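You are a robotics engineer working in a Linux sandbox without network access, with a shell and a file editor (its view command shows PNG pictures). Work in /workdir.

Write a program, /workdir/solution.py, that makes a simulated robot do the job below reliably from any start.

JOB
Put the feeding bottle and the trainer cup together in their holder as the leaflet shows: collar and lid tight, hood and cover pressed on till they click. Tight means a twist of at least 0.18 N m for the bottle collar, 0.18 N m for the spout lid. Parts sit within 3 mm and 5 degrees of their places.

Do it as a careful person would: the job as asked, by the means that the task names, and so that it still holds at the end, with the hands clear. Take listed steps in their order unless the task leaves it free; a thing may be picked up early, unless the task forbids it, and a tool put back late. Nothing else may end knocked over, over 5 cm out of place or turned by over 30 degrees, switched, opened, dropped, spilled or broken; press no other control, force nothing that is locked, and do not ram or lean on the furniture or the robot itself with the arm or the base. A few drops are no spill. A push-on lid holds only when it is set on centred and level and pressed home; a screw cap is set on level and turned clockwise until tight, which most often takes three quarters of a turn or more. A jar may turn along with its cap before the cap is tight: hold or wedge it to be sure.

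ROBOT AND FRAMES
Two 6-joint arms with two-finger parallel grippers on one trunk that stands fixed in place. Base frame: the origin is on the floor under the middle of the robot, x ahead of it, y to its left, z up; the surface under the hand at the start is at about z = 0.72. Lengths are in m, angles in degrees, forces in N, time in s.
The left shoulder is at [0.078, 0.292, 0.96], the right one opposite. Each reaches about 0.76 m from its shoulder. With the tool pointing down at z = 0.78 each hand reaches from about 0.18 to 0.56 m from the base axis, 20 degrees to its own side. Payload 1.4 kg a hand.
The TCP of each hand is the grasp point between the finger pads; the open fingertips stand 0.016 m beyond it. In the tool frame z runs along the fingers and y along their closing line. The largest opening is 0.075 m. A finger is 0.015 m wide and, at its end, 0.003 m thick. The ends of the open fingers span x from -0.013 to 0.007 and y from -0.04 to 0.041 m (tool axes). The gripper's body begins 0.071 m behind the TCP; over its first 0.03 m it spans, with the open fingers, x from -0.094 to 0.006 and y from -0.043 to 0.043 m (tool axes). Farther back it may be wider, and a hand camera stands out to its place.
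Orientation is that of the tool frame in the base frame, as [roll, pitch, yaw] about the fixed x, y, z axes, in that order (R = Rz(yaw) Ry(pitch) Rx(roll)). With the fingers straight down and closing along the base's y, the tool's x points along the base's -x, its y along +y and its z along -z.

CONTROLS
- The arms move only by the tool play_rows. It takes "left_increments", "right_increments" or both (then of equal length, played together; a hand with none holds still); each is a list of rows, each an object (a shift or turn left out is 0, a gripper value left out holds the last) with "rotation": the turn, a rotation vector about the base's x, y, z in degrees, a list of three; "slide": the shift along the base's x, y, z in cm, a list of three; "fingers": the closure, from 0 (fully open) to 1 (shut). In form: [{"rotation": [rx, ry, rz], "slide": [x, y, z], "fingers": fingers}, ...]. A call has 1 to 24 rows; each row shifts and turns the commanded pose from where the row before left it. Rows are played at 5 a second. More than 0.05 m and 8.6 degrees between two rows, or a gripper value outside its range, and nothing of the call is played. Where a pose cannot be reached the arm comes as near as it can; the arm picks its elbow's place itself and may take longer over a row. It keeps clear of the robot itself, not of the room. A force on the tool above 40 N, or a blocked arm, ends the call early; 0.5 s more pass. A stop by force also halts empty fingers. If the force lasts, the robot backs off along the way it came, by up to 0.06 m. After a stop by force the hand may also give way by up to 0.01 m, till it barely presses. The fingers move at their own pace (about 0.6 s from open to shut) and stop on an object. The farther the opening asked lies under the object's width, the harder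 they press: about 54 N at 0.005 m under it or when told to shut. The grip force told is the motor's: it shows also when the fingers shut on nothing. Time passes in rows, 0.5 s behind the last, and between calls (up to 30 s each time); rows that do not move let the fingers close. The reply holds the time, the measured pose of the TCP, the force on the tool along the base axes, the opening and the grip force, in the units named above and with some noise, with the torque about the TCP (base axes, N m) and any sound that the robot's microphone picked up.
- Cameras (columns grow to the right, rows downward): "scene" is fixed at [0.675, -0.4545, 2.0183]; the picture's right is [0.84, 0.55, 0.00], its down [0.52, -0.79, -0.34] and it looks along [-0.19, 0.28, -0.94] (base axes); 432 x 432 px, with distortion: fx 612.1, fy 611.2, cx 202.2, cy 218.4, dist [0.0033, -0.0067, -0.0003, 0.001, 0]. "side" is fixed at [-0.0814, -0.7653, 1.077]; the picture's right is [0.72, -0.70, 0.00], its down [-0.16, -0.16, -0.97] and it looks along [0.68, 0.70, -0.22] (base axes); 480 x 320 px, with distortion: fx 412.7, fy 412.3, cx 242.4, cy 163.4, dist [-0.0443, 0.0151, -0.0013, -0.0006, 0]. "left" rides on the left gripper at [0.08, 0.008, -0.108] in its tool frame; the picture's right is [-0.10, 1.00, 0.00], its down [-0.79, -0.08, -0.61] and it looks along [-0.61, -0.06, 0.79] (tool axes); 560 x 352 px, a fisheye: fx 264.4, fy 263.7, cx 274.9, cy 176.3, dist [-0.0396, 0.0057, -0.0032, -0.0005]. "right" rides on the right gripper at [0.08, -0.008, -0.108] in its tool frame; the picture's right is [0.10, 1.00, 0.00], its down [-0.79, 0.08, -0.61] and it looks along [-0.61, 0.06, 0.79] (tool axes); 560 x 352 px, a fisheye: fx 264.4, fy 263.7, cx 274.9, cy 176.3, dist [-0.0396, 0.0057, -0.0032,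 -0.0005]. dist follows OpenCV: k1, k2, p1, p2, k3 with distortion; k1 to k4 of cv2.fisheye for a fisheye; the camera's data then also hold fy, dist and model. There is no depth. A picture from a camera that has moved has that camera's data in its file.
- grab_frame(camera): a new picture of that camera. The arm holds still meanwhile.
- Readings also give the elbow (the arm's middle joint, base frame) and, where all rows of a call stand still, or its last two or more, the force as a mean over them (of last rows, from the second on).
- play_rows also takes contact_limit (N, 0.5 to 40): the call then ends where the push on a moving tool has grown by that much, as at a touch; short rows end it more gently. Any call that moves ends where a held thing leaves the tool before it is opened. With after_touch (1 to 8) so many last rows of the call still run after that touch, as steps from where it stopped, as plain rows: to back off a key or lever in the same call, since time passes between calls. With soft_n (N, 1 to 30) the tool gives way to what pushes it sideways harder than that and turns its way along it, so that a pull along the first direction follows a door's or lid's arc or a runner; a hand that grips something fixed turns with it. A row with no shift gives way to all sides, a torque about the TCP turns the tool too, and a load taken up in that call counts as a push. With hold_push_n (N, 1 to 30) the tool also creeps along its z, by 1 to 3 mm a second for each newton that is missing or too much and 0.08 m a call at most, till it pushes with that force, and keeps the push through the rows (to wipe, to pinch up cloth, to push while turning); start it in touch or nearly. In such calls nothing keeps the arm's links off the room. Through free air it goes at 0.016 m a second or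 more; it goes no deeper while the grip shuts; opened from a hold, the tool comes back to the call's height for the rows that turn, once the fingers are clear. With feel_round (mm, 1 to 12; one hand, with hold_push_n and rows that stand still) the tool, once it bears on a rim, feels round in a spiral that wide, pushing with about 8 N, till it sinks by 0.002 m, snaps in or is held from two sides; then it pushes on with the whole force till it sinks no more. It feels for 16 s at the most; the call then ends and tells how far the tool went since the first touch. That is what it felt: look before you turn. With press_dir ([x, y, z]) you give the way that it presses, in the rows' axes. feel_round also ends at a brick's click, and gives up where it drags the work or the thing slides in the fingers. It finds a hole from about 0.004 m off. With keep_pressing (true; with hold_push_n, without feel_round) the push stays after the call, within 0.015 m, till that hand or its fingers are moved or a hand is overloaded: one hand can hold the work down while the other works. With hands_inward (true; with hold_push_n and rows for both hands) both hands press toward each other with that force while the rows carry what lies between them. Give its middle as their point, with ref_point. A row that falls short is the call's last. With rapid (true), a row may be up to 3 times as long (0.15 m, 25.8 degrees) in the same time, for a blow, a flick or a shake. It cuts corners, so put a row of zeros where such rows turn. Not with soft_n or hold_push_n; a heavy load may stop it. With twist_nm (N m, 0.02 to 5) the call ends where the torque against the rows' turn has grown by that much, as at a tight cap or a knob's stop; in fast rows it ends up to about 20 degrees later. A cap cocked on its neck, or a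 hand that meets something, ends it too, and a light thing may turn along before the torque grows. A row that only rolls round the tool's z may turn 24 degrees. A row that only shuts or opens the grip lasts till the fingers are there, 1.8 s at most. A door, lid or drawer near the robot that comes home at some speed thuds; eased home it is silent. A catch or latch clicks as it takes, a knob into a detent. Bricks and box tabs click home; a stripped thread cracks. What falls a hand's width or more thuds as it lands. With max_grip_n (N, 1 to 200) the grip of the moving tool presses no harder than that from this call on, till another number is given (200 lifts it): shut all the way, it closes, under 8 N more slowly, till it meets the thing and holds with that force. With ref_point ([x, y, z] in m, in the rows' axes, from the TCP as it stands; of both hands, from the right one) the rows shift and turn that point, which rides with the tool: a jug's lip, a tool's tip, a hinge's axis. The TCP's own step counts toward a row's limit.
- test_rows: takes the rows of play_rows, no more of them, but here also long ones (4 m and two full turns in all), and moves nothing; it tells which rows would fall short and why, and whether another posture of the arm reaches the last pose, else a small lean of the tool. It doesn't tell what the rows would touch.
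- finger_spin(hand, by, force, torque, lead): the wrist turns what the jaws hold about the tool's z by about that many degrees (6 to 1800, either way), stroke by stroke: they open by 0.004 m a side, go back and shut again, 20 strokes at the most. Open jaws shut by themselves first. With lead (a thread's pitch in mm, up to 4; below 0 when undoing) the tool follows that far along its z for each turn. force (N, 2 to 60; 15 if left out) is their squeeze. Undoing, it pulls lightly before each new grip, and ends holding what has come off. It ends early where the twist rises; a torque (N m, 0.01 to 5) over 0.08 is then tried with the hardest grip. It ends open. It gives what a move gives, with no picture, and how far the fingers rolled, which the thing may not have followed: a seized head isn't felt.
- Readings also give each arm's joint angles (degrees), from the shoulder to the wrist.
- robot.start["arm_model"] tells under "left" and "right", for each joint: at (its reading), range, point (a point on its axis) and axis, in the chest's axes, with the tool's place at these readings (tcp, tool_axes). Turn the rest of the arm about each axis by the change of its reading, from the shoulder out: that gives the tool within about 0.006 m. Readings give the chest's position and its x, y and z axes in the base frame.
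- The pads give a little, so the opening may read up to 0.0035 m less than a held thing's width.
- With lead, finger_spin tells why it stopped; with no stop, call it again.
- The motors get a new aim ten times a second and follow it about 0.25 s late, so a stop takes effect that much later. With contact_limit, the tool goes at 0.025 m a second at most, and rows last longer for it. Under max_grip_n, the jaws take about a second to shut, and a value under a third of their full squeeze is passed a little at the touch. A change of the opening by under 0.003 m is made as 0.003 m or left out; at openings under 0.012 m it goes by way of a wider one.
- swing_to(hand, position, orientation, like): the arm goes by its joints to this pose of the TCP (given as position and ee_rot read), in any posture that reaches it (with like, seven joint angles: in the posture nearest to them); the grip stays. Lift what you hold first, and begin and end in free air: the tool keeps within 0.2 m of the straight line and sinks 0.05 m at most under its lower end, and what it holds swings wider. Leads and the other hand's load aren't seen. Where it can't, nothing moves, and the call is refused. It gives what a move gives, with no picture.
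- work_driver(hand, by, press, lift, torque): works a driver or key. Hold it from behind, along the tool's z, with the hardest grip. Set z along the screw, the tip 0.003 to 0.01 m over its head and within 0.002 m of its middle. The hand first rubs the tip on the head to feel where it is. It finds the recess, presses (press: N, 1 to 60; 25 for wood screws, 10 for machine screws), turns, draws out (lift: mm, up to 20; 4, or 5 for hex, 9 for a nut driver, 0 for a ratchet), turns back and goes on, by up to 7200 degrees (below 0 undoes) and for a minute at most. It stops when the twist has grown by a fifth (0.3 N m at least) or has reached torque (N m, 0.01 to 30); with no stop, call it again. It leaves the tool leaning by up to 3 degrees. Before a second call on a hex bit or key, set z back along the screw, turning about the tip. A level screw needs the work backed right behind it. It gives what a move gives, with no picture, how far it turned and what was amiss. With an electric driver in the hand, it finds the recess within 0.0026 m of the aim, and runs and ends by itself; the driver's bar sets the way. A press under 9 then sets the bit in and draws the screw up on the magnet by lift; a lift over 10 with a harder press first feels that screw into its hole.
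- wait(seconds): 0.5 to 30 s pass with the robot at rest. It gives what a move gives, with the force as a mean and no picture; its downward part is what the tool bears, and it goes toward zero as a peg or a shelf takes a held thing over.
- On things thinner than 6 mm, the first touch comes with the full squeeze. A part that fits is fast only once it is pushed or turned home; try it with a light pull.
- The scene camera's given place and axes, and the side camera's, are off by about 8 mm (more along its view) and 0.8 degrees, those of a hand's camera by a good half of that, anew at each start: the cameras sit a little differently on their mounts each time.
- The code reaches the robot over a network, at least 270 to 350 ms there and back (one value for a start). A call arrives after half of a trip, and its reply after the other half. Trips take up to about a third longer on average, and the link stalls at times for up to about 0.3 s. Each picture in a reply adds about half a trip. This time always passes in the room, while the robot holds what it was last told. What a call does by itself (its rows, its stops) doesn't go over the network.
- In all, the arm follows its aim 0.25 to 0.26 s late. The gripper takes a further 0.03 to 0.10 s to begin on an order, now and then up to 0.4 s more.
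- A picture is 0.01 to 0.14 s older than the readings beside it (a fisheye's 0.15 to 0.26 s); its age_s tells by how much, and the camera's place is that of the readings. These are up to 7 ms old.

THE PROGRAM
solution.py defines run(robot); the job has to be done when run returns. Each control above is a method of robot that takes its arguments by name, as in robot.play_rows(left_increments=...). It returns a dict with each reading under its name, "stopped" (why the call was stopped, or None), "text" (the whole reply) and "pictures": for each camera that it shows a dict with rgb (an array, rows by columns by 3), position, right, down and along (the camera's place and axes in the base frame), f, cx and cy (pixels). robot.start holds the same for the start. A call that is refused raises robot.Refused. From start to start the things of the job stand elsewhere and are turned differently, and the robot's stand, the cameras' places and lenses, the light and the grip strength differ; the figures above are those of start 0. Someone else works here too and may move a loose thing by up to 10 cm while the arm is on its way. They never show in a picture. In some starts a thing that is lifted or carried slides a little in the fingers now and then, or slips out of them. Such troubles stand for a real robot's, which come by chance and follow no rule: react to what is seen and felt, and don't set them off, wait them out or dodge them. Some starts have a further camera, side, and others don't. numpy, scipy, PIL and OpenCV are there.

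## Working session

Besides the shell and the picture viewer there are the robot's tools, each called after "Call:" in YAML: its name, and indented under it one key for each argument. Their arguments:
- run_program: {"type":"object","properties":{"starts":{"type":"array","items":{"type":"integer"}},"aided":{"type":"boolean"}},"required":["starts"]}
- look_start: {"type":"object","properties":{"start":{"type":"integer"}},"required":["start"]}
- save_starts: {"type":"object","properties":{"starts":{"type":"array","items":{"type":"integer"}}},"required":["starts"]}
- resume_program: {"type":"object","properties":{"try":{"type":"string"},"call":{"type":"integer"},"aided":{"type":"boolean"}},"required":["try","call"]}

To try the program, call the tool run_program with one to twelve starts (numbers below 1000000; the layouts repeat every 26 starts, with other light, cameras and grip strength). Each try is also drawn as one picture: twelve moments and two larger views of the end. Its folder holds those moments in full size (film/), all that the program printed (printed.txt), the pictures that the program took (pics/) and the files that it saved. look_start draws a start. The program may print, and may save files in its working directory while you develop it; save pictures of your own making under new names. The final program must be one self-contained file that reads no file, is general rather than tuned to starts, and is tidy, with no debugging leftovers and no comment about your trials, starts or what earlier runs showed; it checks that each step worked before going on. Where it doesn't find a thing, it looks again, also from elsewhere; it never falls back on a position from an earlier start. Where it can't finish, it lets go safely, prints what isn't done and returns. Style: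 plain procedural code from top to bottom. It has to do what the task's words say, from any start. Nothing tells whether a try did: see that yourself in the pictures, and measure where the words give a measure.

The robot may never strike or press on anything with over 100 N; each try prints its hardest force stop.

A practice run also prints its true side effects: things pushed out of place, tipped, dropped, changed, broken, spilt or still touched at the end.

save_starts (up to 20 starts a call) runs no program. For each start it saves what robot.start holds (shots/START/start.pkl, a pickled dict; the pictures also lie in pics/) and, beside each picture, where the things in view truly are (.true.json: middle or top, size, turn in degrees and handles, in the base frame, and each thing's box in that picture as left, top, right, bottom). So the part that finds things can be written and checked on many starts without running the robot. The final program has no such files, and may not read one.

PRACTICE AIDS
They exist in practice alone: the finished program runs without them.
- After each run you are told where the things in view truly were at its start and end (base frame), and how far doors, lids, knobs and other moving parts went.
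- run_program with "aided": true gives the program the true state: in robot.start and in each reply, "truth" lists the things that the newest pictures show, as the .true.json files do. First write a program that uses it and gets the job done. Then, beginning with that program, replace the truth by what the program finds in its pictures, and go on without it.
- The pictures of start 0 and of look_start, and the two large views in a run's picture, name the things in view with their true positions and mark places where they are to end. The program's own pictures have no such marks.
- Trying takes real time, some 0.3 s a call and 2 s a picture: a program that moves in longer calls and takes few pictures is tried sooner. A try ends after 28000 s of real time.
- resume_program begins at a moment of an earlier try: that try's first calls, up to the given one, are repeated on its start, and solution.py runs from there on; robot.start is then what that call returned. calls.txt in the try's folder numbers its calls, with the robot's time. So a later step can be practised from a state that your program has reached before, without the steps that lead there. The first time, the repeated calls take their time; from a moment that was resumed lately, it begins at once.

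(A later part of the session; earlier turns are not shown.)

```bash
cd /workdir && cat src/f_job.py
```

```text
# ---------------------------------------------------------------- looking round

SEARCH_ORDER = ["cup", "ring", "lid", "cover", "vent", "hood", "teat", "bottle", "collar"]
VIEWS = [(-0.09, 0.11, 0), (-0.06, 0.17, -25), (-0.1, 0.04, 0), (-0.03, 0.28, -50), (-0.16, 0.22, 0)]


def inspect(hand, view):
    """Looks over one side of the tray, forgets the parts that are gone from their places and searches for all unknown ones."""
    x, y, yaw = view
    park(OTHER[hand])
    tray = pose_of("tray")
    travel(hand, tool_pose(apply(tray, (x, y * SIDE[hand], 0.21)), yaw_of(tray) + yaw * SIDE[hand], 15), FULL_OPENING)
    pic = take_picture(hand)
    if not NOW[hand].get("placed"):
        NOW[hand]["placed"] = find_tray(pic)
    if NOW[hand]["placed"]:
        KNOWN.difference_update(name for name in fit(pic)[1] & loose_parts() if level_distance(pose_of(name), pose_of(hand + " camera")) < 0.33)
        for name in SEARCH_ORDER:
            if name not in KNOWN:
                search(pic, name)
        fit(pic)


def survey():
    """Finds tray, holder and parts, and with them how far each hand is from its readings."""
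    for hand in HANDS:
        park(hand)
        if not find_fingers(hand, [NOW["robot"].start["pictures"][hand], take_picture(hand)]):
            raise Trouble(f"the {hand} hand's camera does not see its fingers")
    find_tray(take_picture("scene"))
    for hand in HANDS:
        for number, view in enumerate(VIEWS):
            if number < 2 or not NOW[hand]["placed"]:
                inspect(hand, view)
        if not NOW[hand]["placed"]:
            raise Trouble(f"the {hand} hand's camera does not find the tray")


def locate(name):
    """Looks from one place after another till the part is found."""
    hands = sorted(HANDS, key=lambda hand: -SIDE[hand] * (pose_of(name)[1, 3] - pose_of("tray")[1, 3]))
    for hand, view in [(hand, view) for views in (VIEWS[:2], VIEWS[2:]) for hand in hands for view in views]:
        if name not in KNOWN:
            inspect(hand, view)
    return name in KNOWN


# ---------------------------------------------------------------- taking a part to its seat

# For each part: what it goes on and where it comes to rest there; how far above that seat it is clear of everything (entry)
# and where it has to be well centred (catch); the height of the fingertips on it, its width there and the grip force;
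# and how far it sinks when it is screwed or snapped on.
STEPS = dict(
    bottle=dict(base="holder", seat=(0, 0.052, 0.005), entry=0.018, catch=0.018, tips=0.082, width=0.052, force=25),
    vent=dict(base="bottle", seat=(0, 0, 0.0495), entry=0.079, catch=0.011, tips=0.0822, width=0.017, force=15),
    teat=dict(base="vent", seat=(0, 0, 0.0806), entry=0.009, catch=0.009, tips=0.0055, width=0.027, force=6, squeezed=0.025),
    collar=dict(base="bottle", seat=(0, 0, 0.1215), entry=0.050, catch=0.011, tips=0.005, width=0.049, force=25, screw=0.0048),
    hood=dict(base="collar", seat=(0, 0, 0.0204), entry=0.035, catch=0.005, tips=0.007, width=0.0476, force=18, snap=0.002),
    cup=dict(base="holder", seat=(0, -0.052, 0.005), entry=0.018, catch=0.018, tips=0.048, width=0.056, force=25),
    ring=dict(base="cup", seat=(0, 0, 0.069), entry=0.066, catch=0.021, tips=-0.004, width=0.0566, force=20),
    lid=dict(base="cup", seat=(0, 0, 0.078), entry=0.012, catch=0.012, tips=0.008, width=0.056, force=25, screw=0.004),
    cover=dict(base="lid", seat=(0, 0, 0.0242), entry=0.025, catch=0.006, tips=0.007, width=0.0546, force=18, snap=0.002),
)
TIGHT_PUSH, SNAP_PUSH = 26, 42


def seat_of(name, yaw=0.0):
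    """The pose in which the part comes to rest."""
    return pose(apply(pose_of(STEPS[name]["base"]), STEPS[name]["seat"]), yaw_turn(yaw))


def grasp_at(name, T, yaw, tilt):
    return tool_pose(apply(T, (0, 0, STEPS[name]["tips"])), yaw, tilt)


def opening_for(name):
    return min(FULL_OPENING, STEPS[name]["width"] + (0.012 if name == "vent" else 0.02))


def grasp_costs(name, hand, T, tilt, lift, points, push=0):
    """For each yaw at which the hand can hold the part at T, and lift it, how awkward or cramped that is."""
    costs, solids, bearing = {}, hand_solids(hand, opening_for(name)), bearing_from(hand, T[:3, 3])
    for yaw in np.round(bearing / 15) * 15 + np.arange(-75, 76, 15):
        grasp = grasp_at(name, T, yaw, tilt)
        if reachable(hand, grasp, push) and reachable(hand, raised(grasp, lift)):
            room = clearance(solids, grasp, points, -1)
            if room > 0.002 and clearance(solids[6:], grasp, points) > 0.008:
                costs[yaw] = abs(wrapped(yaw - bearing)) / 40 + 150 * max(0, 0.02 - room)
    return costs


def jar_of(name):
    return name if STEPS[name]["base"] == "holder" else jar_of(STEPS[name]["base"])


def plan_grasp(name):
    """Chooses hand, tilt, the tool's yaw at the part and how far it turns on the way to the seat."""
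    part, seat, step, options = pose_of(name), seat_of(name), STEPS[name], []
    top = seat[2, 3] + step["entry"] + 0.03
    push = TIGHT_PUSH + 6 if "screw" in step else SNAP_PUSH if "snap" in step else 0
    for hand in HANDS:
        here, there = obstacles(hand, [name, OTHER[hand]]), obstacles(hand, with_load(jar_of(name)) + [name, OTHER[hand]])
        across = 5 * max(0, -SIDE[hand] * (part[1, 3] - pose_of("holder")[1, 3]))
        for tilt in (22, 30, 38, 46):
            picks = grasp_costs(name, hand, part, tilt, max(0.05, top - part[2, 3]), here)
            if name == "ring":
                picks = {yaw: cost + 1 - abs(wrapped(yaw + 90 - yaw_of(part), 180)) / 90
                         for yaw, cost in picks.items() if abs(wrapped(yaw + 90 - yaw_of(part), 180)) > 44}
            places = grasp_costs(name, hand, seat, tilt, top - seat[2, 3], there, push) if picks else {}
            cost = across + (tilt - 22) / 10 + (0.4 * max(0, 8 - len(places)) if "screw" in step else 0)
            options += [(cost + picks[yaw] + places[end], hand, tilt, yaw, end - yaw) for yaw in picks for end in places]
    if not options:
        raise Trouble(f"no hand can take the {name} to its place")
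    return min(options)[1:]


def look_twice(hand):
    """Looks from the side, with the other hand's camera, and with the hand's own."""
    (side, _), (near, missed) = look(OTHER[hand]), look(hand)
    return near | side, missed - side


def check_grip(name, hand):
    if not -0.006 < NOW[hand]["opening"] - STEPS[name]["width"] < 0.003:
        raise Trouble(f"the fingers do not hold the {name}")


def grip(name, hand, force):
    """Shuts the fingers on the part, which moves with the hand from now on."""
    set_fingers(hand, STEPS[name].get("squeezed", 0), force)
    check_grip(name, hand)
    attach(name, hand, np.r_[0.0006, 0.003, 0.0004, np.radians([2, 1, 1])])
    centre_in_fingers(name)


def see_in_hand(name, hand, slide=0.0, pivot=0.0, twice=True):
    """Finds how the part sits in the fingers, even if it has slid."""
    check_grip(name, hand)
    for slide, pivot in ((slide, pivot), (3, 8), (7, 18)):
        loosen(name, slide, pivot)
        if name in (look_twice(hand) if twice else look(hand))[0]:
            return
    raise Trouble(f"the {name} is not seen in the fingers")


def pick(name, hand, tilt, yaw):
    step, planned = STEPS[name], pose_of(name)
    above = height_of(name) - step["tips"] + 0.02
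    travel(hand, raised(grasp_at(name, planned, yaw, tilt), above), opening_for(name))
    set_fingers(hand, opening_for(name))
    for heights in ((above, 0.008), (0,), ()):
        seen = name in look(hand)[0]
        if level_distance(pose_of(name), planned) > 0.012:
            raise Trouble(f"the {name} has been moved")
        if not seen:
            KNOWN.discard(name)
            raise Trouble(f"the {name} is not where it was")
        for height in heights:
            settle(hand, raised(grasp_at(name, pose_of(name), yaw, tilt), height), min(0.0025, 0.001 + height / 5))
    grip(name, hand, step["force"])
    see_in_hand(name, hand, twice=False)


def holding_pose(name, yaw, height):
    """Where the tool is when the part in it stands this high over its seat."""
    return raised(seat_of(name, yaw), height) @ inverse(MEAN[name])


def off_seat(name):
    """How far the part is from its seat, sideways and in height, and how far it leans against its base."""
    T = inverse(pose_of(STEPS[name]["base"])) @ pose_of(name)
    off = T[:3, 3] - STEPS[name]["seat"]
    return np.hypot(off[0], off[1]), off[2], lean_of(T)


def set_down(name, hand, yaw):
    step = STEPS[name]
    entry, catch = step["entry"], step["catch"]
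    glide(hand, raised(pose_of(hand), 0.045 if name == "vent" else 0.02), 0.008)
    see_in_hand(name, hand, twice=False)
    travel(hand, holding_pose(name, yaw, entry + 0.014))
    watch(OTHER[hand], seat_of(name)[:3, 3] + (catch + step["tips"] * (name == "vent")) * UP, entry + 0.014)
    see_in_hand(name, hand, 2, 3)
    if entry > catch:
        settle(hand, holding_pose(name, yaw, entry + 0.005), 0.002)
        settle(hand, holding_pose(name, yaw, catch + 0.012), 0.002)
        see_in_hand(name, hand, 1, 2)
    for _ in range(4):
        settle(hand, holding_pose(name, yaw, catch + 0.005), 0.001)
        see_in_hand(name, hand)
        settle(hand, holding_pose(name, yaw, catch + 0.003), 0.0006, 5)
        glide(hand, holding_pose(name, yaw, catch - 0.005), 0.002)
        see_in_hand(name, hand, 1, 5)
        _, height, lean = off_seat(name)
        print('dip %.1f %.1f' % (1000 * (height - catch), lean))
        if height < catch - 0.002 and lean < 5:
            break
        glide(hand, raised(pose_of(hand), 0.009), 0.003)
    else:
        raise Trouble(f"the {name} does not go on")
    glide(hand, holding_pose(name, yaw, 0.005 if name == "ring" else -0.002), 0.002)
    see_in_hand(name, hand, 1, 3)
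    print('down', np.array(off_seat(name)) * (1000, 1000, 1))


def rest_on_base(name, sigmas):
    """The part is let go: it moves with its base from now on and is expected on its seat."""
    step = STEPS[name]
    attach(name, step["base"], spread(2, 6, 4, 1))
    seat = np.subtract(step["seat"], step.get("snap", 0) * UP)
    impose(name, np.eye(6)[:5], np.r_[seat - MEAN[name][:3, 3], np.cross(MEAN[name][:3, 2], UP)[:2]], sigmas[:5])


def back_off(name, hand):
    glide(hand, raised(pose_of(hand), height_of(name) - STEPS[name]["tips"] + 0.012), 0.01)


def release(name, hand):
    ease_off(hand)
    set_fingers(hand, opening_for(name))
    rest_on_base(name, spread(2, 0.5, 0.3, 0) if STEPS[name]["base"] == "holder" else spread(1, 2, 1.5, 0))
    doubt(jar_of(name), spread(0.7, 0, 0, 0))
    back_off(name, hand)
    if name not in look_twice(hand)[0]:
        raise Trouble(f"the {name} is not seen on its seat")
    print('rest', np.array(off_seat(name)) * (1000, 1000, 1))


# ---------------------------------------------------------------- screwing and pressing

def turning_range(name, hand, tilt):
    """The yaws between which the hand can turn the cap and push on it, round its present one."""
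    cap, points = pose_of(name), obstacles(hand, with_load(jar_of(name)))
    bearing, ends = bearing_from(hand, cap[:3, 3]), []
    for way in (-5, 5):
        yaw = tool_yaw(pose_of(hand))
        while abs(yaw + way - bearing) < 70:
            grasp = grasp_at(name, cap, yaw + way, tilt)
            if not reachable(hand, grasp, TIGHT_PUSH + 6) or clearance(gripper_solids(opening_for(name)) + WRIST, grasp, points) < 0.012:
                break
            yaw += way
        ends.append(yaw)
    return ends


def open_on_cap(name, hand):
    """Lets go of a cap that is on its neck, and looks where it and its jar are now."""
    ease_off(hand)
    set_fingers(hand, opening_for(name))
    doubt("holder", spread(0.5, 0, 0, 0.5))
    doubt(jar_of(name), spread(1.5, 0, 0, 0))
    attach(name, STEPS[name]["base"], spread(3, 2, 3, 0))
    impose(name, np.eye(6)[[0, 1, 3, 4]], np.r_[-MEAN[name][:2, 3], np.cross(MEAN[name][:3, 2], UP)[:2]], spread(0.6, 0, 0.7, 0)[[0, 1, 3, 4]])
    if name == "lid":
        doubt("ring", spread(0.3, 0.3, 0.3, 40))
    return look(hand)


def regrip(name, hand, tilt, yaw):
    """Swings the open fingers round the cap to this yaw and grips it again."""
    cap, start = pose_of(name), tool_yaw(pose_of(hand))
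    follow(hand, [grasp_at(name, cap, between, tilt) for between in np.linspace(start, yaw, int(abs(yaw - start) / 6) + 2)[1:]])
    look(hand)
    settle(hand, grasp_at(name, pose_of(name), yaw, tilt), 0.001)
    grip(name, hand, 200)


def screw_tight(name, hand, tilt):
    """Turns the cap stroke by stroke. At each stroke's end a firm push wedges the jar in its socket and the twist is read."""
    low, high = turning_range(name, hand, tilt)
    print('range', low, high)
    for stroke in range(12):
        T, centre, room = pose_of(hand), pose_of(name)[:3, 3], tool_yaw(pose_of(hand)) - low
        free = room - 36 if stroke else room
        follow(hand, [swung(T, centre, -a) for a in np.linspace(0, free, int(abs(free) / 6) + 2)], 4)
        twists = []
        if stroke:
            follow(hand, [swung(T, centre, -free)] * 4, np.linspace(10, TIGHT_PUSH, 4))
            for first in (0, 12, 24):
                reply = follow(hand, [swung(T, centre, -free - first - a) for a in (3, 6, 9, 12)], TIGHT_PUSH)
                twists.append(reply[hand + "_torque"][2])
        print('twists', twists)
        open_on_cap(name, hand)
        if stroke and min(twists[1:]) > 0.28:
            return
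        regrip(name, hand, tilt, high)
    raise Trouble(f"the {name} does not get tight")


def align_handles(hand, tilt):
    """Turns the closed cup in its socket till the handles lie along the holder."""
    low, high = turning_range("lid", hand, tilt)
    for _ in range(4):
        off = wrapped(yaw_of(pose_of("ring")) - yaw_of(pose_of("holder")) - 90, 180)
        print('handles off', off)
        if abs(off) < 2.5:
            return
        by = -np.clip(off, low - high, high - low)
        regrip("lid", hand, tilt, (low + high - by) / 2)
        T, centre = pose_of(hand), pose_of("lid")[:3, 3]
        follow(hand, [swung(T, centre, a) for a in np.linspace(0, by, int(abs(by) / 5) + 2)])
        open_on_cap("lid", hand)


def press_home(name, hand):
    set_fingers(hand, 0, 30)
    T, pushes = pose_of(hand), np.arange(0, SNAP_PUSH + 1, 6)
    for before, push in zip(pushes, pushes[1:]):
        reply = follow(hand, [T] * 3, np.linspace(before, push, 4)[1:])
        if "snap" in reply.get("heard", ""):
            return True
    return False


def do_step(name):
    if not locate(name):
        raise Trouble(f"the {name} is not to be found")
    hand, tilt, yaw, change = plan_grasp(name)
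    print(name, hand, tilt, yaw, change)
    park(OTHER[hand])
    final_yaw = yaw_of(pose_of(name)) + change
    pick(name, hand, tilt, yaw)
    set_down(name, hand, final_yaw)
    if "screw" in STEPS[name]:
        park(OTHER[hand])
        screw_tight(name, hand, tilt)
        if name == "lid":
            align_handles(hand, tilt)
        back_off(name, hand)
        look(hand)
        print('rest', np.array(off_seat(name)) * (1000, 1000, 1))
    else:
        if "snap" in STEPS[name]:
            press_home(name, hand)
        release(name, hand)


def fit_part(name):
    for attempt in range(3):
        try:
            return do_step(name)
        except Trouble as trouble:
            print("TROUBLE", trouble)
            if "not where" not in str(trouble) and "moved" not in str(trouble):
                raise


def run(robot):
    start_belief(robot)
    survey()
    for name in PARTS:
        fit_part(name)
    for hand in HANDS:
        park(hand)
```

```bash
cd /workdir && cat src/a_geom.py src/b_shapes.py src/c_edges.py
```

```text
import numpy as np
import cv2
from numpy.linalg import inv as inverse
from scipy.ndimage import gaussian_filter1d, maximum_filter
from scipy.spatial import ConvexHull
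from scipy.spatial.transform import Rotation

UP = np.array([0.0, 0.0, 1.0])


# ---------------------------------------------------------------- poses (4 x 4 matrices)

def unit(v):
    return v / (np.linalg.norm(v, axis=-1, keepdims=True) + 1e-12)


def turn(vector):
    return Rotation.from_rotvec(vector).as_matrix()


def pose(position=(0, 0, 0), rotation=np.eye(3)):
    T = np.eye(4)
    T[:3, :3], T[:3, 3] = rotation, position
    return T


def apply(T, points):
    return np.asarray(points) @ T[:3, :3].T + T[:3, 3]


def nudged(T, step):
    """T shifted by step[:3] and turned about its own origin by the rotation vector step[3:]."""
    return pose(T[:3, 3] + step[:3], turn(step[3:]) @ T[:3, :3])


def step_between(A, B):
    """The step that nudges A onto B."""
    return np.r_[B[:3, 3] - A[:3, 3], Rotation.from_matrix(B[:3, :3] @ A[:3, :3].T).as_rotvec()]


def raised(T, height):
    return pose(T[:3, 3] + height * UP, T[:3, :3])


def level_distance(A, B):
    return np.linalg.norm(A[:2, 3] - B[:2, 3])


def yaw_turn(degrees):
    return turn(np.radians(degrees) * UP)


def lean_of(T):
    return np.degrees(np.arccos(np.clip(T[2, 2], -1, 1)))


def yaw_of(T):
    return np.degrees(np.arctan2(T[1, 0], T[0, 0]))


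def wrapped(degrees, period=360):
    return (degrees + period / 2) % period - period / 2


# ---------------------------------------------------------------- cameras

def camera_pose(pic):
    u, _, v = np.linalg.svd(np.c_[pic["right"], pic["down"], pic["along"]])
    return pose(pic["position"], u @ v)


def project(pic, X):
    """Pixels of points given in the camera's frame."""
    k, x, y, z = pic["dist"], X[..., 0], X[..., 1], X[..., 2]
    if pic["model"] == "fisheye":
        r = np.hypot(x, y) + 1e-12
        angle = np.minimum(np.arctan2(r, z), 1.6)
        a2 = angle * angle
        scale = angle * (1 + a2 * (k[0] + a2 * (k[1] + a2 * (k[2] + a2 * k[3])))) / r
        x, y = x * scale, y * scale
    else:
        x, y = x / np.maximum(z, 1e-3), y / np.maximum(z, 1e-3)
        r2 = np.minimum(x * x + y * y, 1.0)
        scale = 1 + r2 * (k[0] + r2 * (k[1] + r2 * k[4]))
        x, y = (x * scale + 2 * k[2] * x * y + k[3] * (r2 + 2 * x * x),
                y * scale + 2 * k[3] * x * y + k[2] * (r2 + 2 * y * y))
    return np.stack([pic["cx"] + pic["f"] * x, pic["cy"] + pic["fy"] * y], -1)


def in_picture(pic, uv, margin=3):
    height, width = pic["rgb"].shape[:2]
    inside = (uv[..., 0] > margin) & (uv[..., 0] < width - 1 - margin) & (uv[..., 1] > margin) & (uv[..., 1] < height - 1 - margin)
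    if pic["model"] == "fisheye":
        inside &= np.hypot(uv[..., 0] - pic["cx"], uv[..., 1] - pic["cy"]) < 0.475 * width - margin
    return inside


def pixels_at(image, uv):
    """Bilinear samples of a float32 image at pixel positions of any shape."""
    flat = uv.reshape(-1, 2).astype(np.float32)
    padded = np.vstack([flat, np.zeros((-len(flat) % 512 or 512, 2), np.float32)]).reshape(-1, 512, 2)
    values = cv2.remap(image, padded, None, cv2.INTER_LINEAR, borderMode=cv2.BORDER_REPLICATE)
    return values.reshape((-1,) + image.shape[2:])[:len(flat)].reshape(uv.shape[:-1] + image.shape[2:])


# ---------------------------------------------------------------- solids, their outlines and their shadows

def turned(profile, colour, at=(0, 0, 0), axis=(0, 0, 1), creases=(), outlined=True):
    """A solid of revolution. The profile (radius, height in mm) runs up the outside and down the inside."""
    axis = unit(np.array(axis, float))
    across = unit(np.cross([0.6, 0.8, 0], axis))
    frame = pose(np.array(at) / 1000, np.c_[across, np.cross(axis, across), axis])
    return dict(profile=np.array(profile) / 1000, frame=frame, colour=colour, creases=creases, outlined=outlined)


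def rod(a, b, radius, colour):
    along = np.subtract(b, a)
    return turned([(radius, 0), (radius, np.linalg.norm(along))], colour, a, along)


def block(corners, colour, outlined=True):
    """A convex solid, given by its corners in mm."""
    corners = np.array(corners, float) / 1000
    hull = ConvexHull(corners)
    edges = [(*np.delete(face, k), i, j) for i, face in enumerate(hull.simplices) for k, j in enumerate(hull.neighbors[i])
             if i < j and hull.equations[i, :3] @ hull.equations[j, :3] < 0.9999]
    return dict(corners=corners, planes=hull.equations, edges=edges, frame=np.eye(4), colour=colour, outlined=outlined)


def box(xs, ys, zs, colour, outlined=True):
    return block([(x, y, z) for x in xs for y in ys for z in zs], colour, outlined)


def outline(solid, eye, spacing):
    """Points where a solid may show an edge to the eye, as rows: point, tangent, outward direction, is a crease."""
    rows = [np.zeros((0, 10))]

    def add(points, tangent, outward, crease):
        n = len(points)
        rows.append(np.c_[points, np.broadcast_to(tangent, (n, 3)), np.broadcast_to(outward, (n, 3)), np.broadcast_to(crease, n)])

    def add_line(a, b, outward):
        n = int(np.linalg.norm(b - a) / spacing + 0.5)
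        s = (np.arange(n) + 0.5) / max(n, 1)
        add(a + s[:, None] * (b - a), unit(b - a), outward, 0)

    if "corners" in solid:
        facing = solid["planes"] @ np.r_[eye, 1] > 0
        for a, b, i, j in solid["edges"]:
            if facing[i] != facing[j]:
                add_line(solid["corners"][a], solid["corners"][b], unit(solid["planes"][i, :3] + solid["planes"][j, :3]))
        return np.vstack(rows)
    r, z = solid["profile"].T
    nr, nz = unit(np.c_[np.diff(z), -np.diff(r)]).T
    distance, bearing = np.hypot(*eye[:2]) + 1e-9, np.arctan2(eye[1], eye[0])
    for i in range(len(nr)):
        grazing = (r[i] - nz[i] * (eye[2] - z[i]) / nr[i]) / distance if nr[i] > 0.1 else 2
        for a in bearing + np.array([-1, 1]) * np.arccos(grazing) if abs(grazing) < 1 else ():
            c, s = np.cos(a), np.sin(a)
            add_line(np.array([r[i] * c, r[i] * s, z[i]]), np.array([r[i + 1] * c, r[i + 1] * s, z[i + 1]]), [nr[i] * c, nr[i] * s, nz[i]])
    for i in range(1, len(nr)):
        n = int(2 * np.pi * r[i] / spacing) + 1
        a = bearing + 2 * np.pi * np.arange(n) / n
        c, s = np.cos(a), np.sin(a)
        below, above = (nr[j] * (distance * np.cos(a - bearing) - r[i]) + nz[j] * (eye[2] - z[i]) > 0 for j in (i - 1, i))
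        convex = nr[i - 1] * nz[i] - nz[i - 1] * nr[i] > 0
        keep = (below != above) & convex | below & above & (i in solid["creases"])
        c, s, mr, mz = c[keep], s[keep], nr[i - 1] + nr[i], nz[i - 1] + nz[i]
        add(np.c_[r[i] * c, r[i] * s, z[i] + 0 * c], np.c_[-s, c, 0 * c], unit(np.c_[mr * c, mr * s, mz + 0 * c]), (below & above)[keep])
    return np.vstack(rows)


def ray_hits(solid, eye, rays):
    """How far each ray from the eye goes before it meets the solid (inf where it misses)."""
    with np.errstate(all="ignore"):
        if "corners" in solid:
            slope = rays @ solid["planes"][:, :3].T
            t = -(solid["planes"] @ np.r_[eye, 1]) / slope
            near, far = np.where(slope < 0, t, 0).max(1), np.where(slope > 0, t, np.inf).min(1)
            return np.where(near < far, near, np.inf)
        r, z = solid["profile"].T
        rise = np.where(abs(np.diff(z)) < 1e-5, 1e-5, np.diff(z))
        k = np.diff(r) / rise
        at_eye, growth = r[:-1] + k * (eye[2] - z[:-1]), rays[:, 2:] * k
        a = (rays[:, :2] ** 2).sum(1, keepdims=True) - growth ** 2
        b = rays[:, :2] @ eye[:2, None] - at_eye * growth
        root = np.sqrt(b * b - a * (eye[:2] @ eye[:2] - at_eye ** 2))
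        t = np.stack([(-b - root) / a, (-b + root) / a])
        part = (eye[2] + t * rays[:, 2:] - z[:-1]) / rise
        return np.where((t > 0) & (part >= 0) & (part <= 1), t, np.inf).min((0, 2))


# ---------------------------------------------------------------- the things of the job (mm, origin in the middle of the foot)

WHITE, GREY, DARK, BACKDROP = (1.0, 1.0, 1.0), (0.7, 0.7, 0.7), (0.33, 0.33, 0.33), (0.88, 0.88, 0.88)
GREEN, PINK, PURPLE = (0.3, 0.62, 0.17), (0.95, 0.47, 0.66), (0.66, 0.45, 0.85)
SKY, BLUE, AMBER, ORANGE = (0.36, 0.56, 0.8), (0.12, 0.38, 0.76), (0.8, 0.52, 0.17), (1.0, 0.52, 0.14)
HANDLE = [(35.4, -0.3), (49, -3.1), (55, -14.1), (53.9, -27.9), (46, -41)]

SHAPES = {
    "tray": [box((-106.5, 106.5), (-276, 276), (-5, -0.05), DARK, False),
             turned([(9, 0), (9, 34.7), (0, 34.7)], DARK, (72, 30, 0)),
             turned([(15.7, 0), (15.7, 50), (23.1, 51), (23.1, 59.4), (0, 59.4)], DARK, (40, -228, 0)),
             *[rod((s * 106.5, -268, 2.1), (s * 106.5, 268, 2.1), 4.4, DARK) for s in (-1, 1)],
             *[rod((-98, s * 276.1, 2.1), (98, s * 276.1, 2.1), 4.4, DARK) for s in (-1, 1)]],
    "holder": [box((-36.7, 36.7), (-90, 90), (3.6, 4.3), WHITE),
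               turned([(31.1, 4), (31.1, 22.2), (28.4, 22.2), (28.4, 4)], WHITE, (0, 52, 0)),
               turned([(33.2, 4), (33.2, 22.2), (30.5, 22.2), (30.5, 4)], WHITE, (0, -52, 0)),
               turned([(0, 5), (24, 5), (24, 5.1), (0, 5.1)], GREEN, (0, -52, 0))],
    "bottle": [turned([(0, 0.8), (25, 0.8), (25.9, 4.8), (25.9, 103), (22.2, 107.2), (18.2, 113.5), (18.2, 128), (15.3, 128), (15.3, 113)], GREY)],
    "vent": [turned([(0, 0), (4, 0), (4, 66.5), (13.5, 72.5), (14.6, 78.5), (17.8, 78.5), (17.8, 80.6), (8.3, 80.6), (8.3, 90.5), (0, 90.5)], BLUE)],
    "teat": [turned([(0, 0.5), (17.8, 0.5), (17.8, 2.8), (13.5, 2.8), (13.5, 13.5), (11.8, 18.2), (6.6, 25.9), (5.7, 31.9), (5.6, 38.3),
                     (4.7, 41), (0, 41)], AMBER)],
    "collar": [turned([(0, 0.3), (24.5, 0.3), (24.5, 18.4), (19.6, 18.4), (19.6, 22.7), (18, 24), (14.1, 24), (14.1, 16), (19, 16), (19, 0.3)],
                      WHITE, creases=(6,))],
    "hood": [turned([(0, 0.5), (23.8, 0.5), (23.6, 13.1), (21.6, 26.2), (19.9, 37.6), (15.9, 45), (0, 45)], SKY)],
    "cup": [turned([(0, 1.5), (27, 1.5), (27.9, 4.8), (27.9, 67.7), (25.3, 68.9), (22.2, 68.9), (22.2, 90), (19.5, 90), (19.5, 3), (0, 3)],
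                   GREEN, creases=(7,))],
    "ring": [turned([(23.4, 2), (23.4, 0.3), (28.3, 0.3), (28.3, 4.6), (23.4, 4.6), (23.4, 2)], ORANGE),
             *[box((s * 27, s * 37), (-5.6, 5.6), (0.3, 4.6), ORANGE) for s in (-1, 1)],
             *[rod((s * a[0], 0, a[1]), (s * b[0], 0, b[1]), 4.8, ORANGE) for s in (-1, 1) for a, b in zip(HANDLE, HANDLE[1:])]],
    "lid": [turned([(0, 1), (28, 1), (28, 22.2), (23.2, 22.2), (23.2, 26.5), (14.4, 30.1), (0, 30.1)], PINK, creases=(2, 4)),
            turned([(12, 30), (7.5, 49), (0, 49)], WHITE, outlined=False)],
    "cover": [turned([(0, 0.6), (27.3, 0.6), (27.3, 12.7), (24.7, 21.6), (21.5, 29.7), (18.9, 34.2), (0, 34.2)], PURPLE)],
}
PARTS = ["bottle", "vent", "teat", "collar", "hood", "cup", "ring", "lid", "cover"]
HANDS = ["left", "right"]
TABLE, TRAY_TOP = 0.72, 0.725
HOLDER_ON_TRAY = (-0.03, 0, 0)
RING_POST, RING_ON_POST, RING_ON_HANDLES = (0.04, -0.228, 0), 0.055, 0.044
LEAFLET = np.array([(0.13 + 0.39 * z, y, z) for z in np.arange(0, 0.28, 0.02) for y in np.arange(-0.46, 0.46, 0.02)])

# Sections through a finger, in the tool's frame: z, x of its far and near edge, y of its inner and outer face.
FINGER = [(16, 0.5, 5, 0, 2.5), (10.4, -7.6, 6.3, 0, 3.1), (-14, -29.3, 7.2, 0.7, 6.9), (-44, -56, 7.7, 2.5, 18.5), (-71, -80, 8, 0, 24)]
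PADS = np.array([0.0, 0.0, 0.008])
PALM = [box((-94, 8), (-50, 50), (-105, -68), DARK, False), box((-10, 8), (-45, 45), (-70, -50), DARK, False)]
WRIST = [box((-85, -5), (-40, 40), (-260, -100), DARK, False), box((-10, 100), (-24, 24), (-130, -90), DARK, False)]


def gripper_solids(opening):
    solids = []
    for side in (-1, 1):
        sections = [[(x, side * (500 * opening + y), z) for x in (far, near) for y in (inner, outer)] for z, far, near, inner, outer in FINGER]
        solids += [block(sections[0] + sections[1] + sections[2], DARK), block(sections[2] + sections[3], DARK),
                   block(sections[3] + sections[4], DARK, False)]
    return solids + PALM


def surface_points(solids):
    points = []
    for solid in solids:
        if "corners" in solid:
            for a, b in (solid["corners"][list(edge[:2])] for edge in solid["edges"]):
                points.append(np.linspace(a, b, int(np.linalg.norm(b - a) / 0.012) + 2))
            continue
        for a, b in zip(solid["profile"], solid["profile"][1:]):
            for r, z in np.linspace(a, b, int(np.linalg.norm(b - a) / 0.008) + 2):
                angles = np.linspace(0, 2 * np.pi, int(r * 900) + 1, endpoint=False)
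                points.append(apply(solid["frame"], np.c_[r * np.cos(angles), r * np.sin(angles), z + 0 * angles]))
    return np.vstack(points)


SURFACE = {name: surface_points(solids) for name, solids in SHAPES.items()}


def height_of(name):
    return SURFACE[name][:, 2].max()


# ---------------------------------------------------------------- edges in pictures

def prepare(pic):
    """Adds copies of the picture with its colour cast and exposure taken out: one for colours, one for edges."""
    rgb = pic["rgb"].astype(np.float32)
    sample = rgb[::4, ::4].reshape(-1, 3)
    sample = sample[sample.mean(1) > 25]
    cast_colour = np.median(sample / sample.mean(1, keepdims=True), axis=0)
    pic["colours"] = (rgb / cast_colour * 0.88 / np.percentile(sample.mean(1), 85)).astype(np.float32)
    pic["image"] = pic["colours"] ** 1.7
    return pic


def placed_solids(things):
    """(thing's name, solid, solid's pose) for all solids of things given as {name: (solids, pose)}."""
    return [(name, solid, T @ solid["frame"]) for name, (solids, T) in things.items() for solid in solids]


def cast(solids, eye, rays):
    """Distance along each ray to each solid."""
    return np.stack([ray_hits(solid, apply(inverse(T), eye), rays @ inverse(T)[:3, :3].T) for _, solid, T in solids], 1)


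def expected_edges(pic, camera, things, wanted):
    """The edges of the wanted things that the camera should see, with the colours on both sides."""
    solids, eye = placed_solids(things), camera[:3, 3]
    parts = [np.zeros((0, 11))]
    for index, (name, solid, T) in enumerate(solids):
        if name in wanted and solid["outlined"]:
            spacing = 0.006 if name == "tray" else 3.0 * np.linalg.norm(T[:3, 3] - eye) / pic["f"]
            rows = outline(solid, apply(inverse(T), eye), spacing)
            parts.append(np.c_[apply(T, rows[:, :3]), rows[:, 3:6] @ T[:3, :3].T, rows[:, 6:9] @ T[:3, :3].T, rows[:, 9:], np.full(len(rows), index)])
    rows = np.vstack(parts)
    rows = rows[in_picture(pic, project(pic, apply(inverse(camera), rows[:, :3])))]
    points, crease, own = rows[:, :3], rows[:, 9] > 0, rows[:, 10].astype(int)
    sight, distance = unit(points - eye), np.linalg.norm(points - eye, axis=1)
    across = unit(np.cross(sight, rows[:, 3:6]))
    across *= np.where((across * rows[:, 6:9]).sum(1) < 0, -1, 1)[:, None]
    colours = np.array([solid["colour"] for _, solid, _ in solids] + [BACKDROP])
    seen, sides = np.ones(len(rows), bool), []
    for offset in (-1.5, 0.0, 2.5):
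        hits = cast(solids, eye, unit(sight + offset / pic["f"] * across))
        if offset:
            sides.append(np.where(np.isfinite(hits.min(1)), hits.argmin(1), -1))
            hits[np.arange(len(rows)), own] = np.inf
        seen &= hits.min(1) > distance - (0.006 if offset else 0.002)
    seen &= (colours[own] != DARK).any(1) | (colours[sides[1]] != DARK).any(1)
    contrast = colours[own] - colours[sides[1]]
    contrast[crease | (sides[1] < 0) & (np.ptp(colours[own], axis=1) < 0.1) & (colours[own, 0] > 0.5)] = 0
    return dict(points=points[seen], across=across[seen], contrast=contrast[seen], colour=colours[own][seen],
                name=np.array([name for name, _, _ in solids])[own][seen], tangent=rows[seen, 3:6])


def edge_geometry(pic, camera, edges):
    """Pixel and picture normal of each edge point, and how its pixel moves along that normal with the point."""
    X = apply(inverse(camera), edges["points"])
    uv = project(pic, X)
    slope = np.stack([(project(pic, X + 1e-5 * axis) - uv) / 1e-5 for axis in camera[:3, :3]], 2)
    along = unit(np.einsum("nij,nj->ni", slope, edges["tangent"]))
    normal = np.c_[-along[:, 1], along[:, 0]]
    normal *= np.where(np.einsum("ni,nij,nj->n", normal, slope, edges["across"]) < 0, -1, 1)[:, None]
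    return uv, normal, np.einsum("ni,nij->nj", normal, slope)


def likeness(colours, colour):
    """How much each pixel looks like a thing of this colour, from 0 to 1."""
    light = colours.mean(-1)
    chroma = (colours - light[..., None]) / (light[..., None] + 0.08)
    saturation = np.linalg.norm(chroma, axis=-1)
    own = (np.array(colour) - np.mean(colour)) / (np.mean(colour) + 0.08)
    if np.ptp(colour) < 0.1:
        return np.clip((0.25 - saturation) / 0.1, 0, 1) * np.clip((light - 0.35) / 0.15, 0, 1)
    hue = np.clip((chroma @ unit(own) / (saturation + 1e-6) - 0.88) / 0.08, 0, 1)
    return (hue * np.clip(saturation / np.linalg.norm(own) * 3 - 0.75, 0, 1)).astype(np.float32)


def colour_ends(pic, line, colours):
    """How clearly each thing's own colour ends at each point of its line, be it in light or in shadow."""
    ends = np.zeros(line.shape[:2])
    for colour in np.unique(colours[np.ptp(colours, axis=1) > 0.1], axis=0):
        rows = (colours == colour).all(1)
        own = likeness(pixels_at(pic["colours"], line[rows]), colour)
        ends[rows, 5:-5] = np.clip(own[:, :-10] - own[:, 10:], 0, 1)
    return ends


def find_edges(pic, uv, normal, edges, reach):
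    """For each expected edge: the offset (pixels along its normal) of the best match in the picture, its strength,
    and whether the thing's colour ends where it is expected to."""
    most = np.ceil(np.max(reach)) + 3.5
    s = np.arange(-most, most + 0.1, 0.5)
    line = uv[:, None] + s[:, None] * normal[:, None]
    side = np.c_[-normal[:, 1], normal[:, 0]][:, None]
    profile = sum(pixels_at(pic["image"], line + k * side) for k in (-1, 0, 1)) / 3
    fall = -2 * gaussian_filter1d(profile, 1.4, axis=1, order=1, mode="nearest")
    contrast, ends = edges["contrast"], colour_ends(pic, line, edges["colour"])
    known = np.linalg.norm(contrast, axis=1) > 0.12
    wanted = contrast - 0.6 * contrast.mean(1, keepdims=True)
    score = np.where(known[:, None], np.einsum("nsc,nc->ns", fall, unit(wanted)), abs(fall.sum(2)) / np.sqrt(3))
    score = np.maximum(score, np.linalg.norm(fall, axis=2) * np.clip(2 * ends - 0.4, 0, 1))
    score *= np.where(known & (ends.max(1) > 0.6), 0.3 + 0.7 * np.clip(2 * ends, 0, 1).T, 1).T
    peak = np.zeros_like(score, bool)
    peak[:, 1:-1] = (score[:, 1:-1] > score[:, :-2]) & (score[:, 1:-1] >= score[:, 2:])
    reach = np.broadcast_to(reach, len(uv))[:, None]
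    rank = np.where(peak & (abs(s) <= reach + 0.5) & in_picture(pic, line, 1), score * np.exp(-0.7 * (s / reach) ** 2), 0)
    best = np.clip(rank.argmax(1), 1, len(s) - 2)
    a, b, c = (score[np.arange(len(uv)), best + k] for k in (-1, 0, 1))
    strength = b / np.sqrt(profile[np.arange(len(uv)), best].mean(1) + 0.05)
    offset = s[best] + 0.25 * np.clip((c - a) / (2 * b - a - c + 1e-9), -1, 1)
    return offset, np.where(rank.max(1, initial=0) > 0, strength, 0), ends[:, len(s) // 2] > 0.5
```

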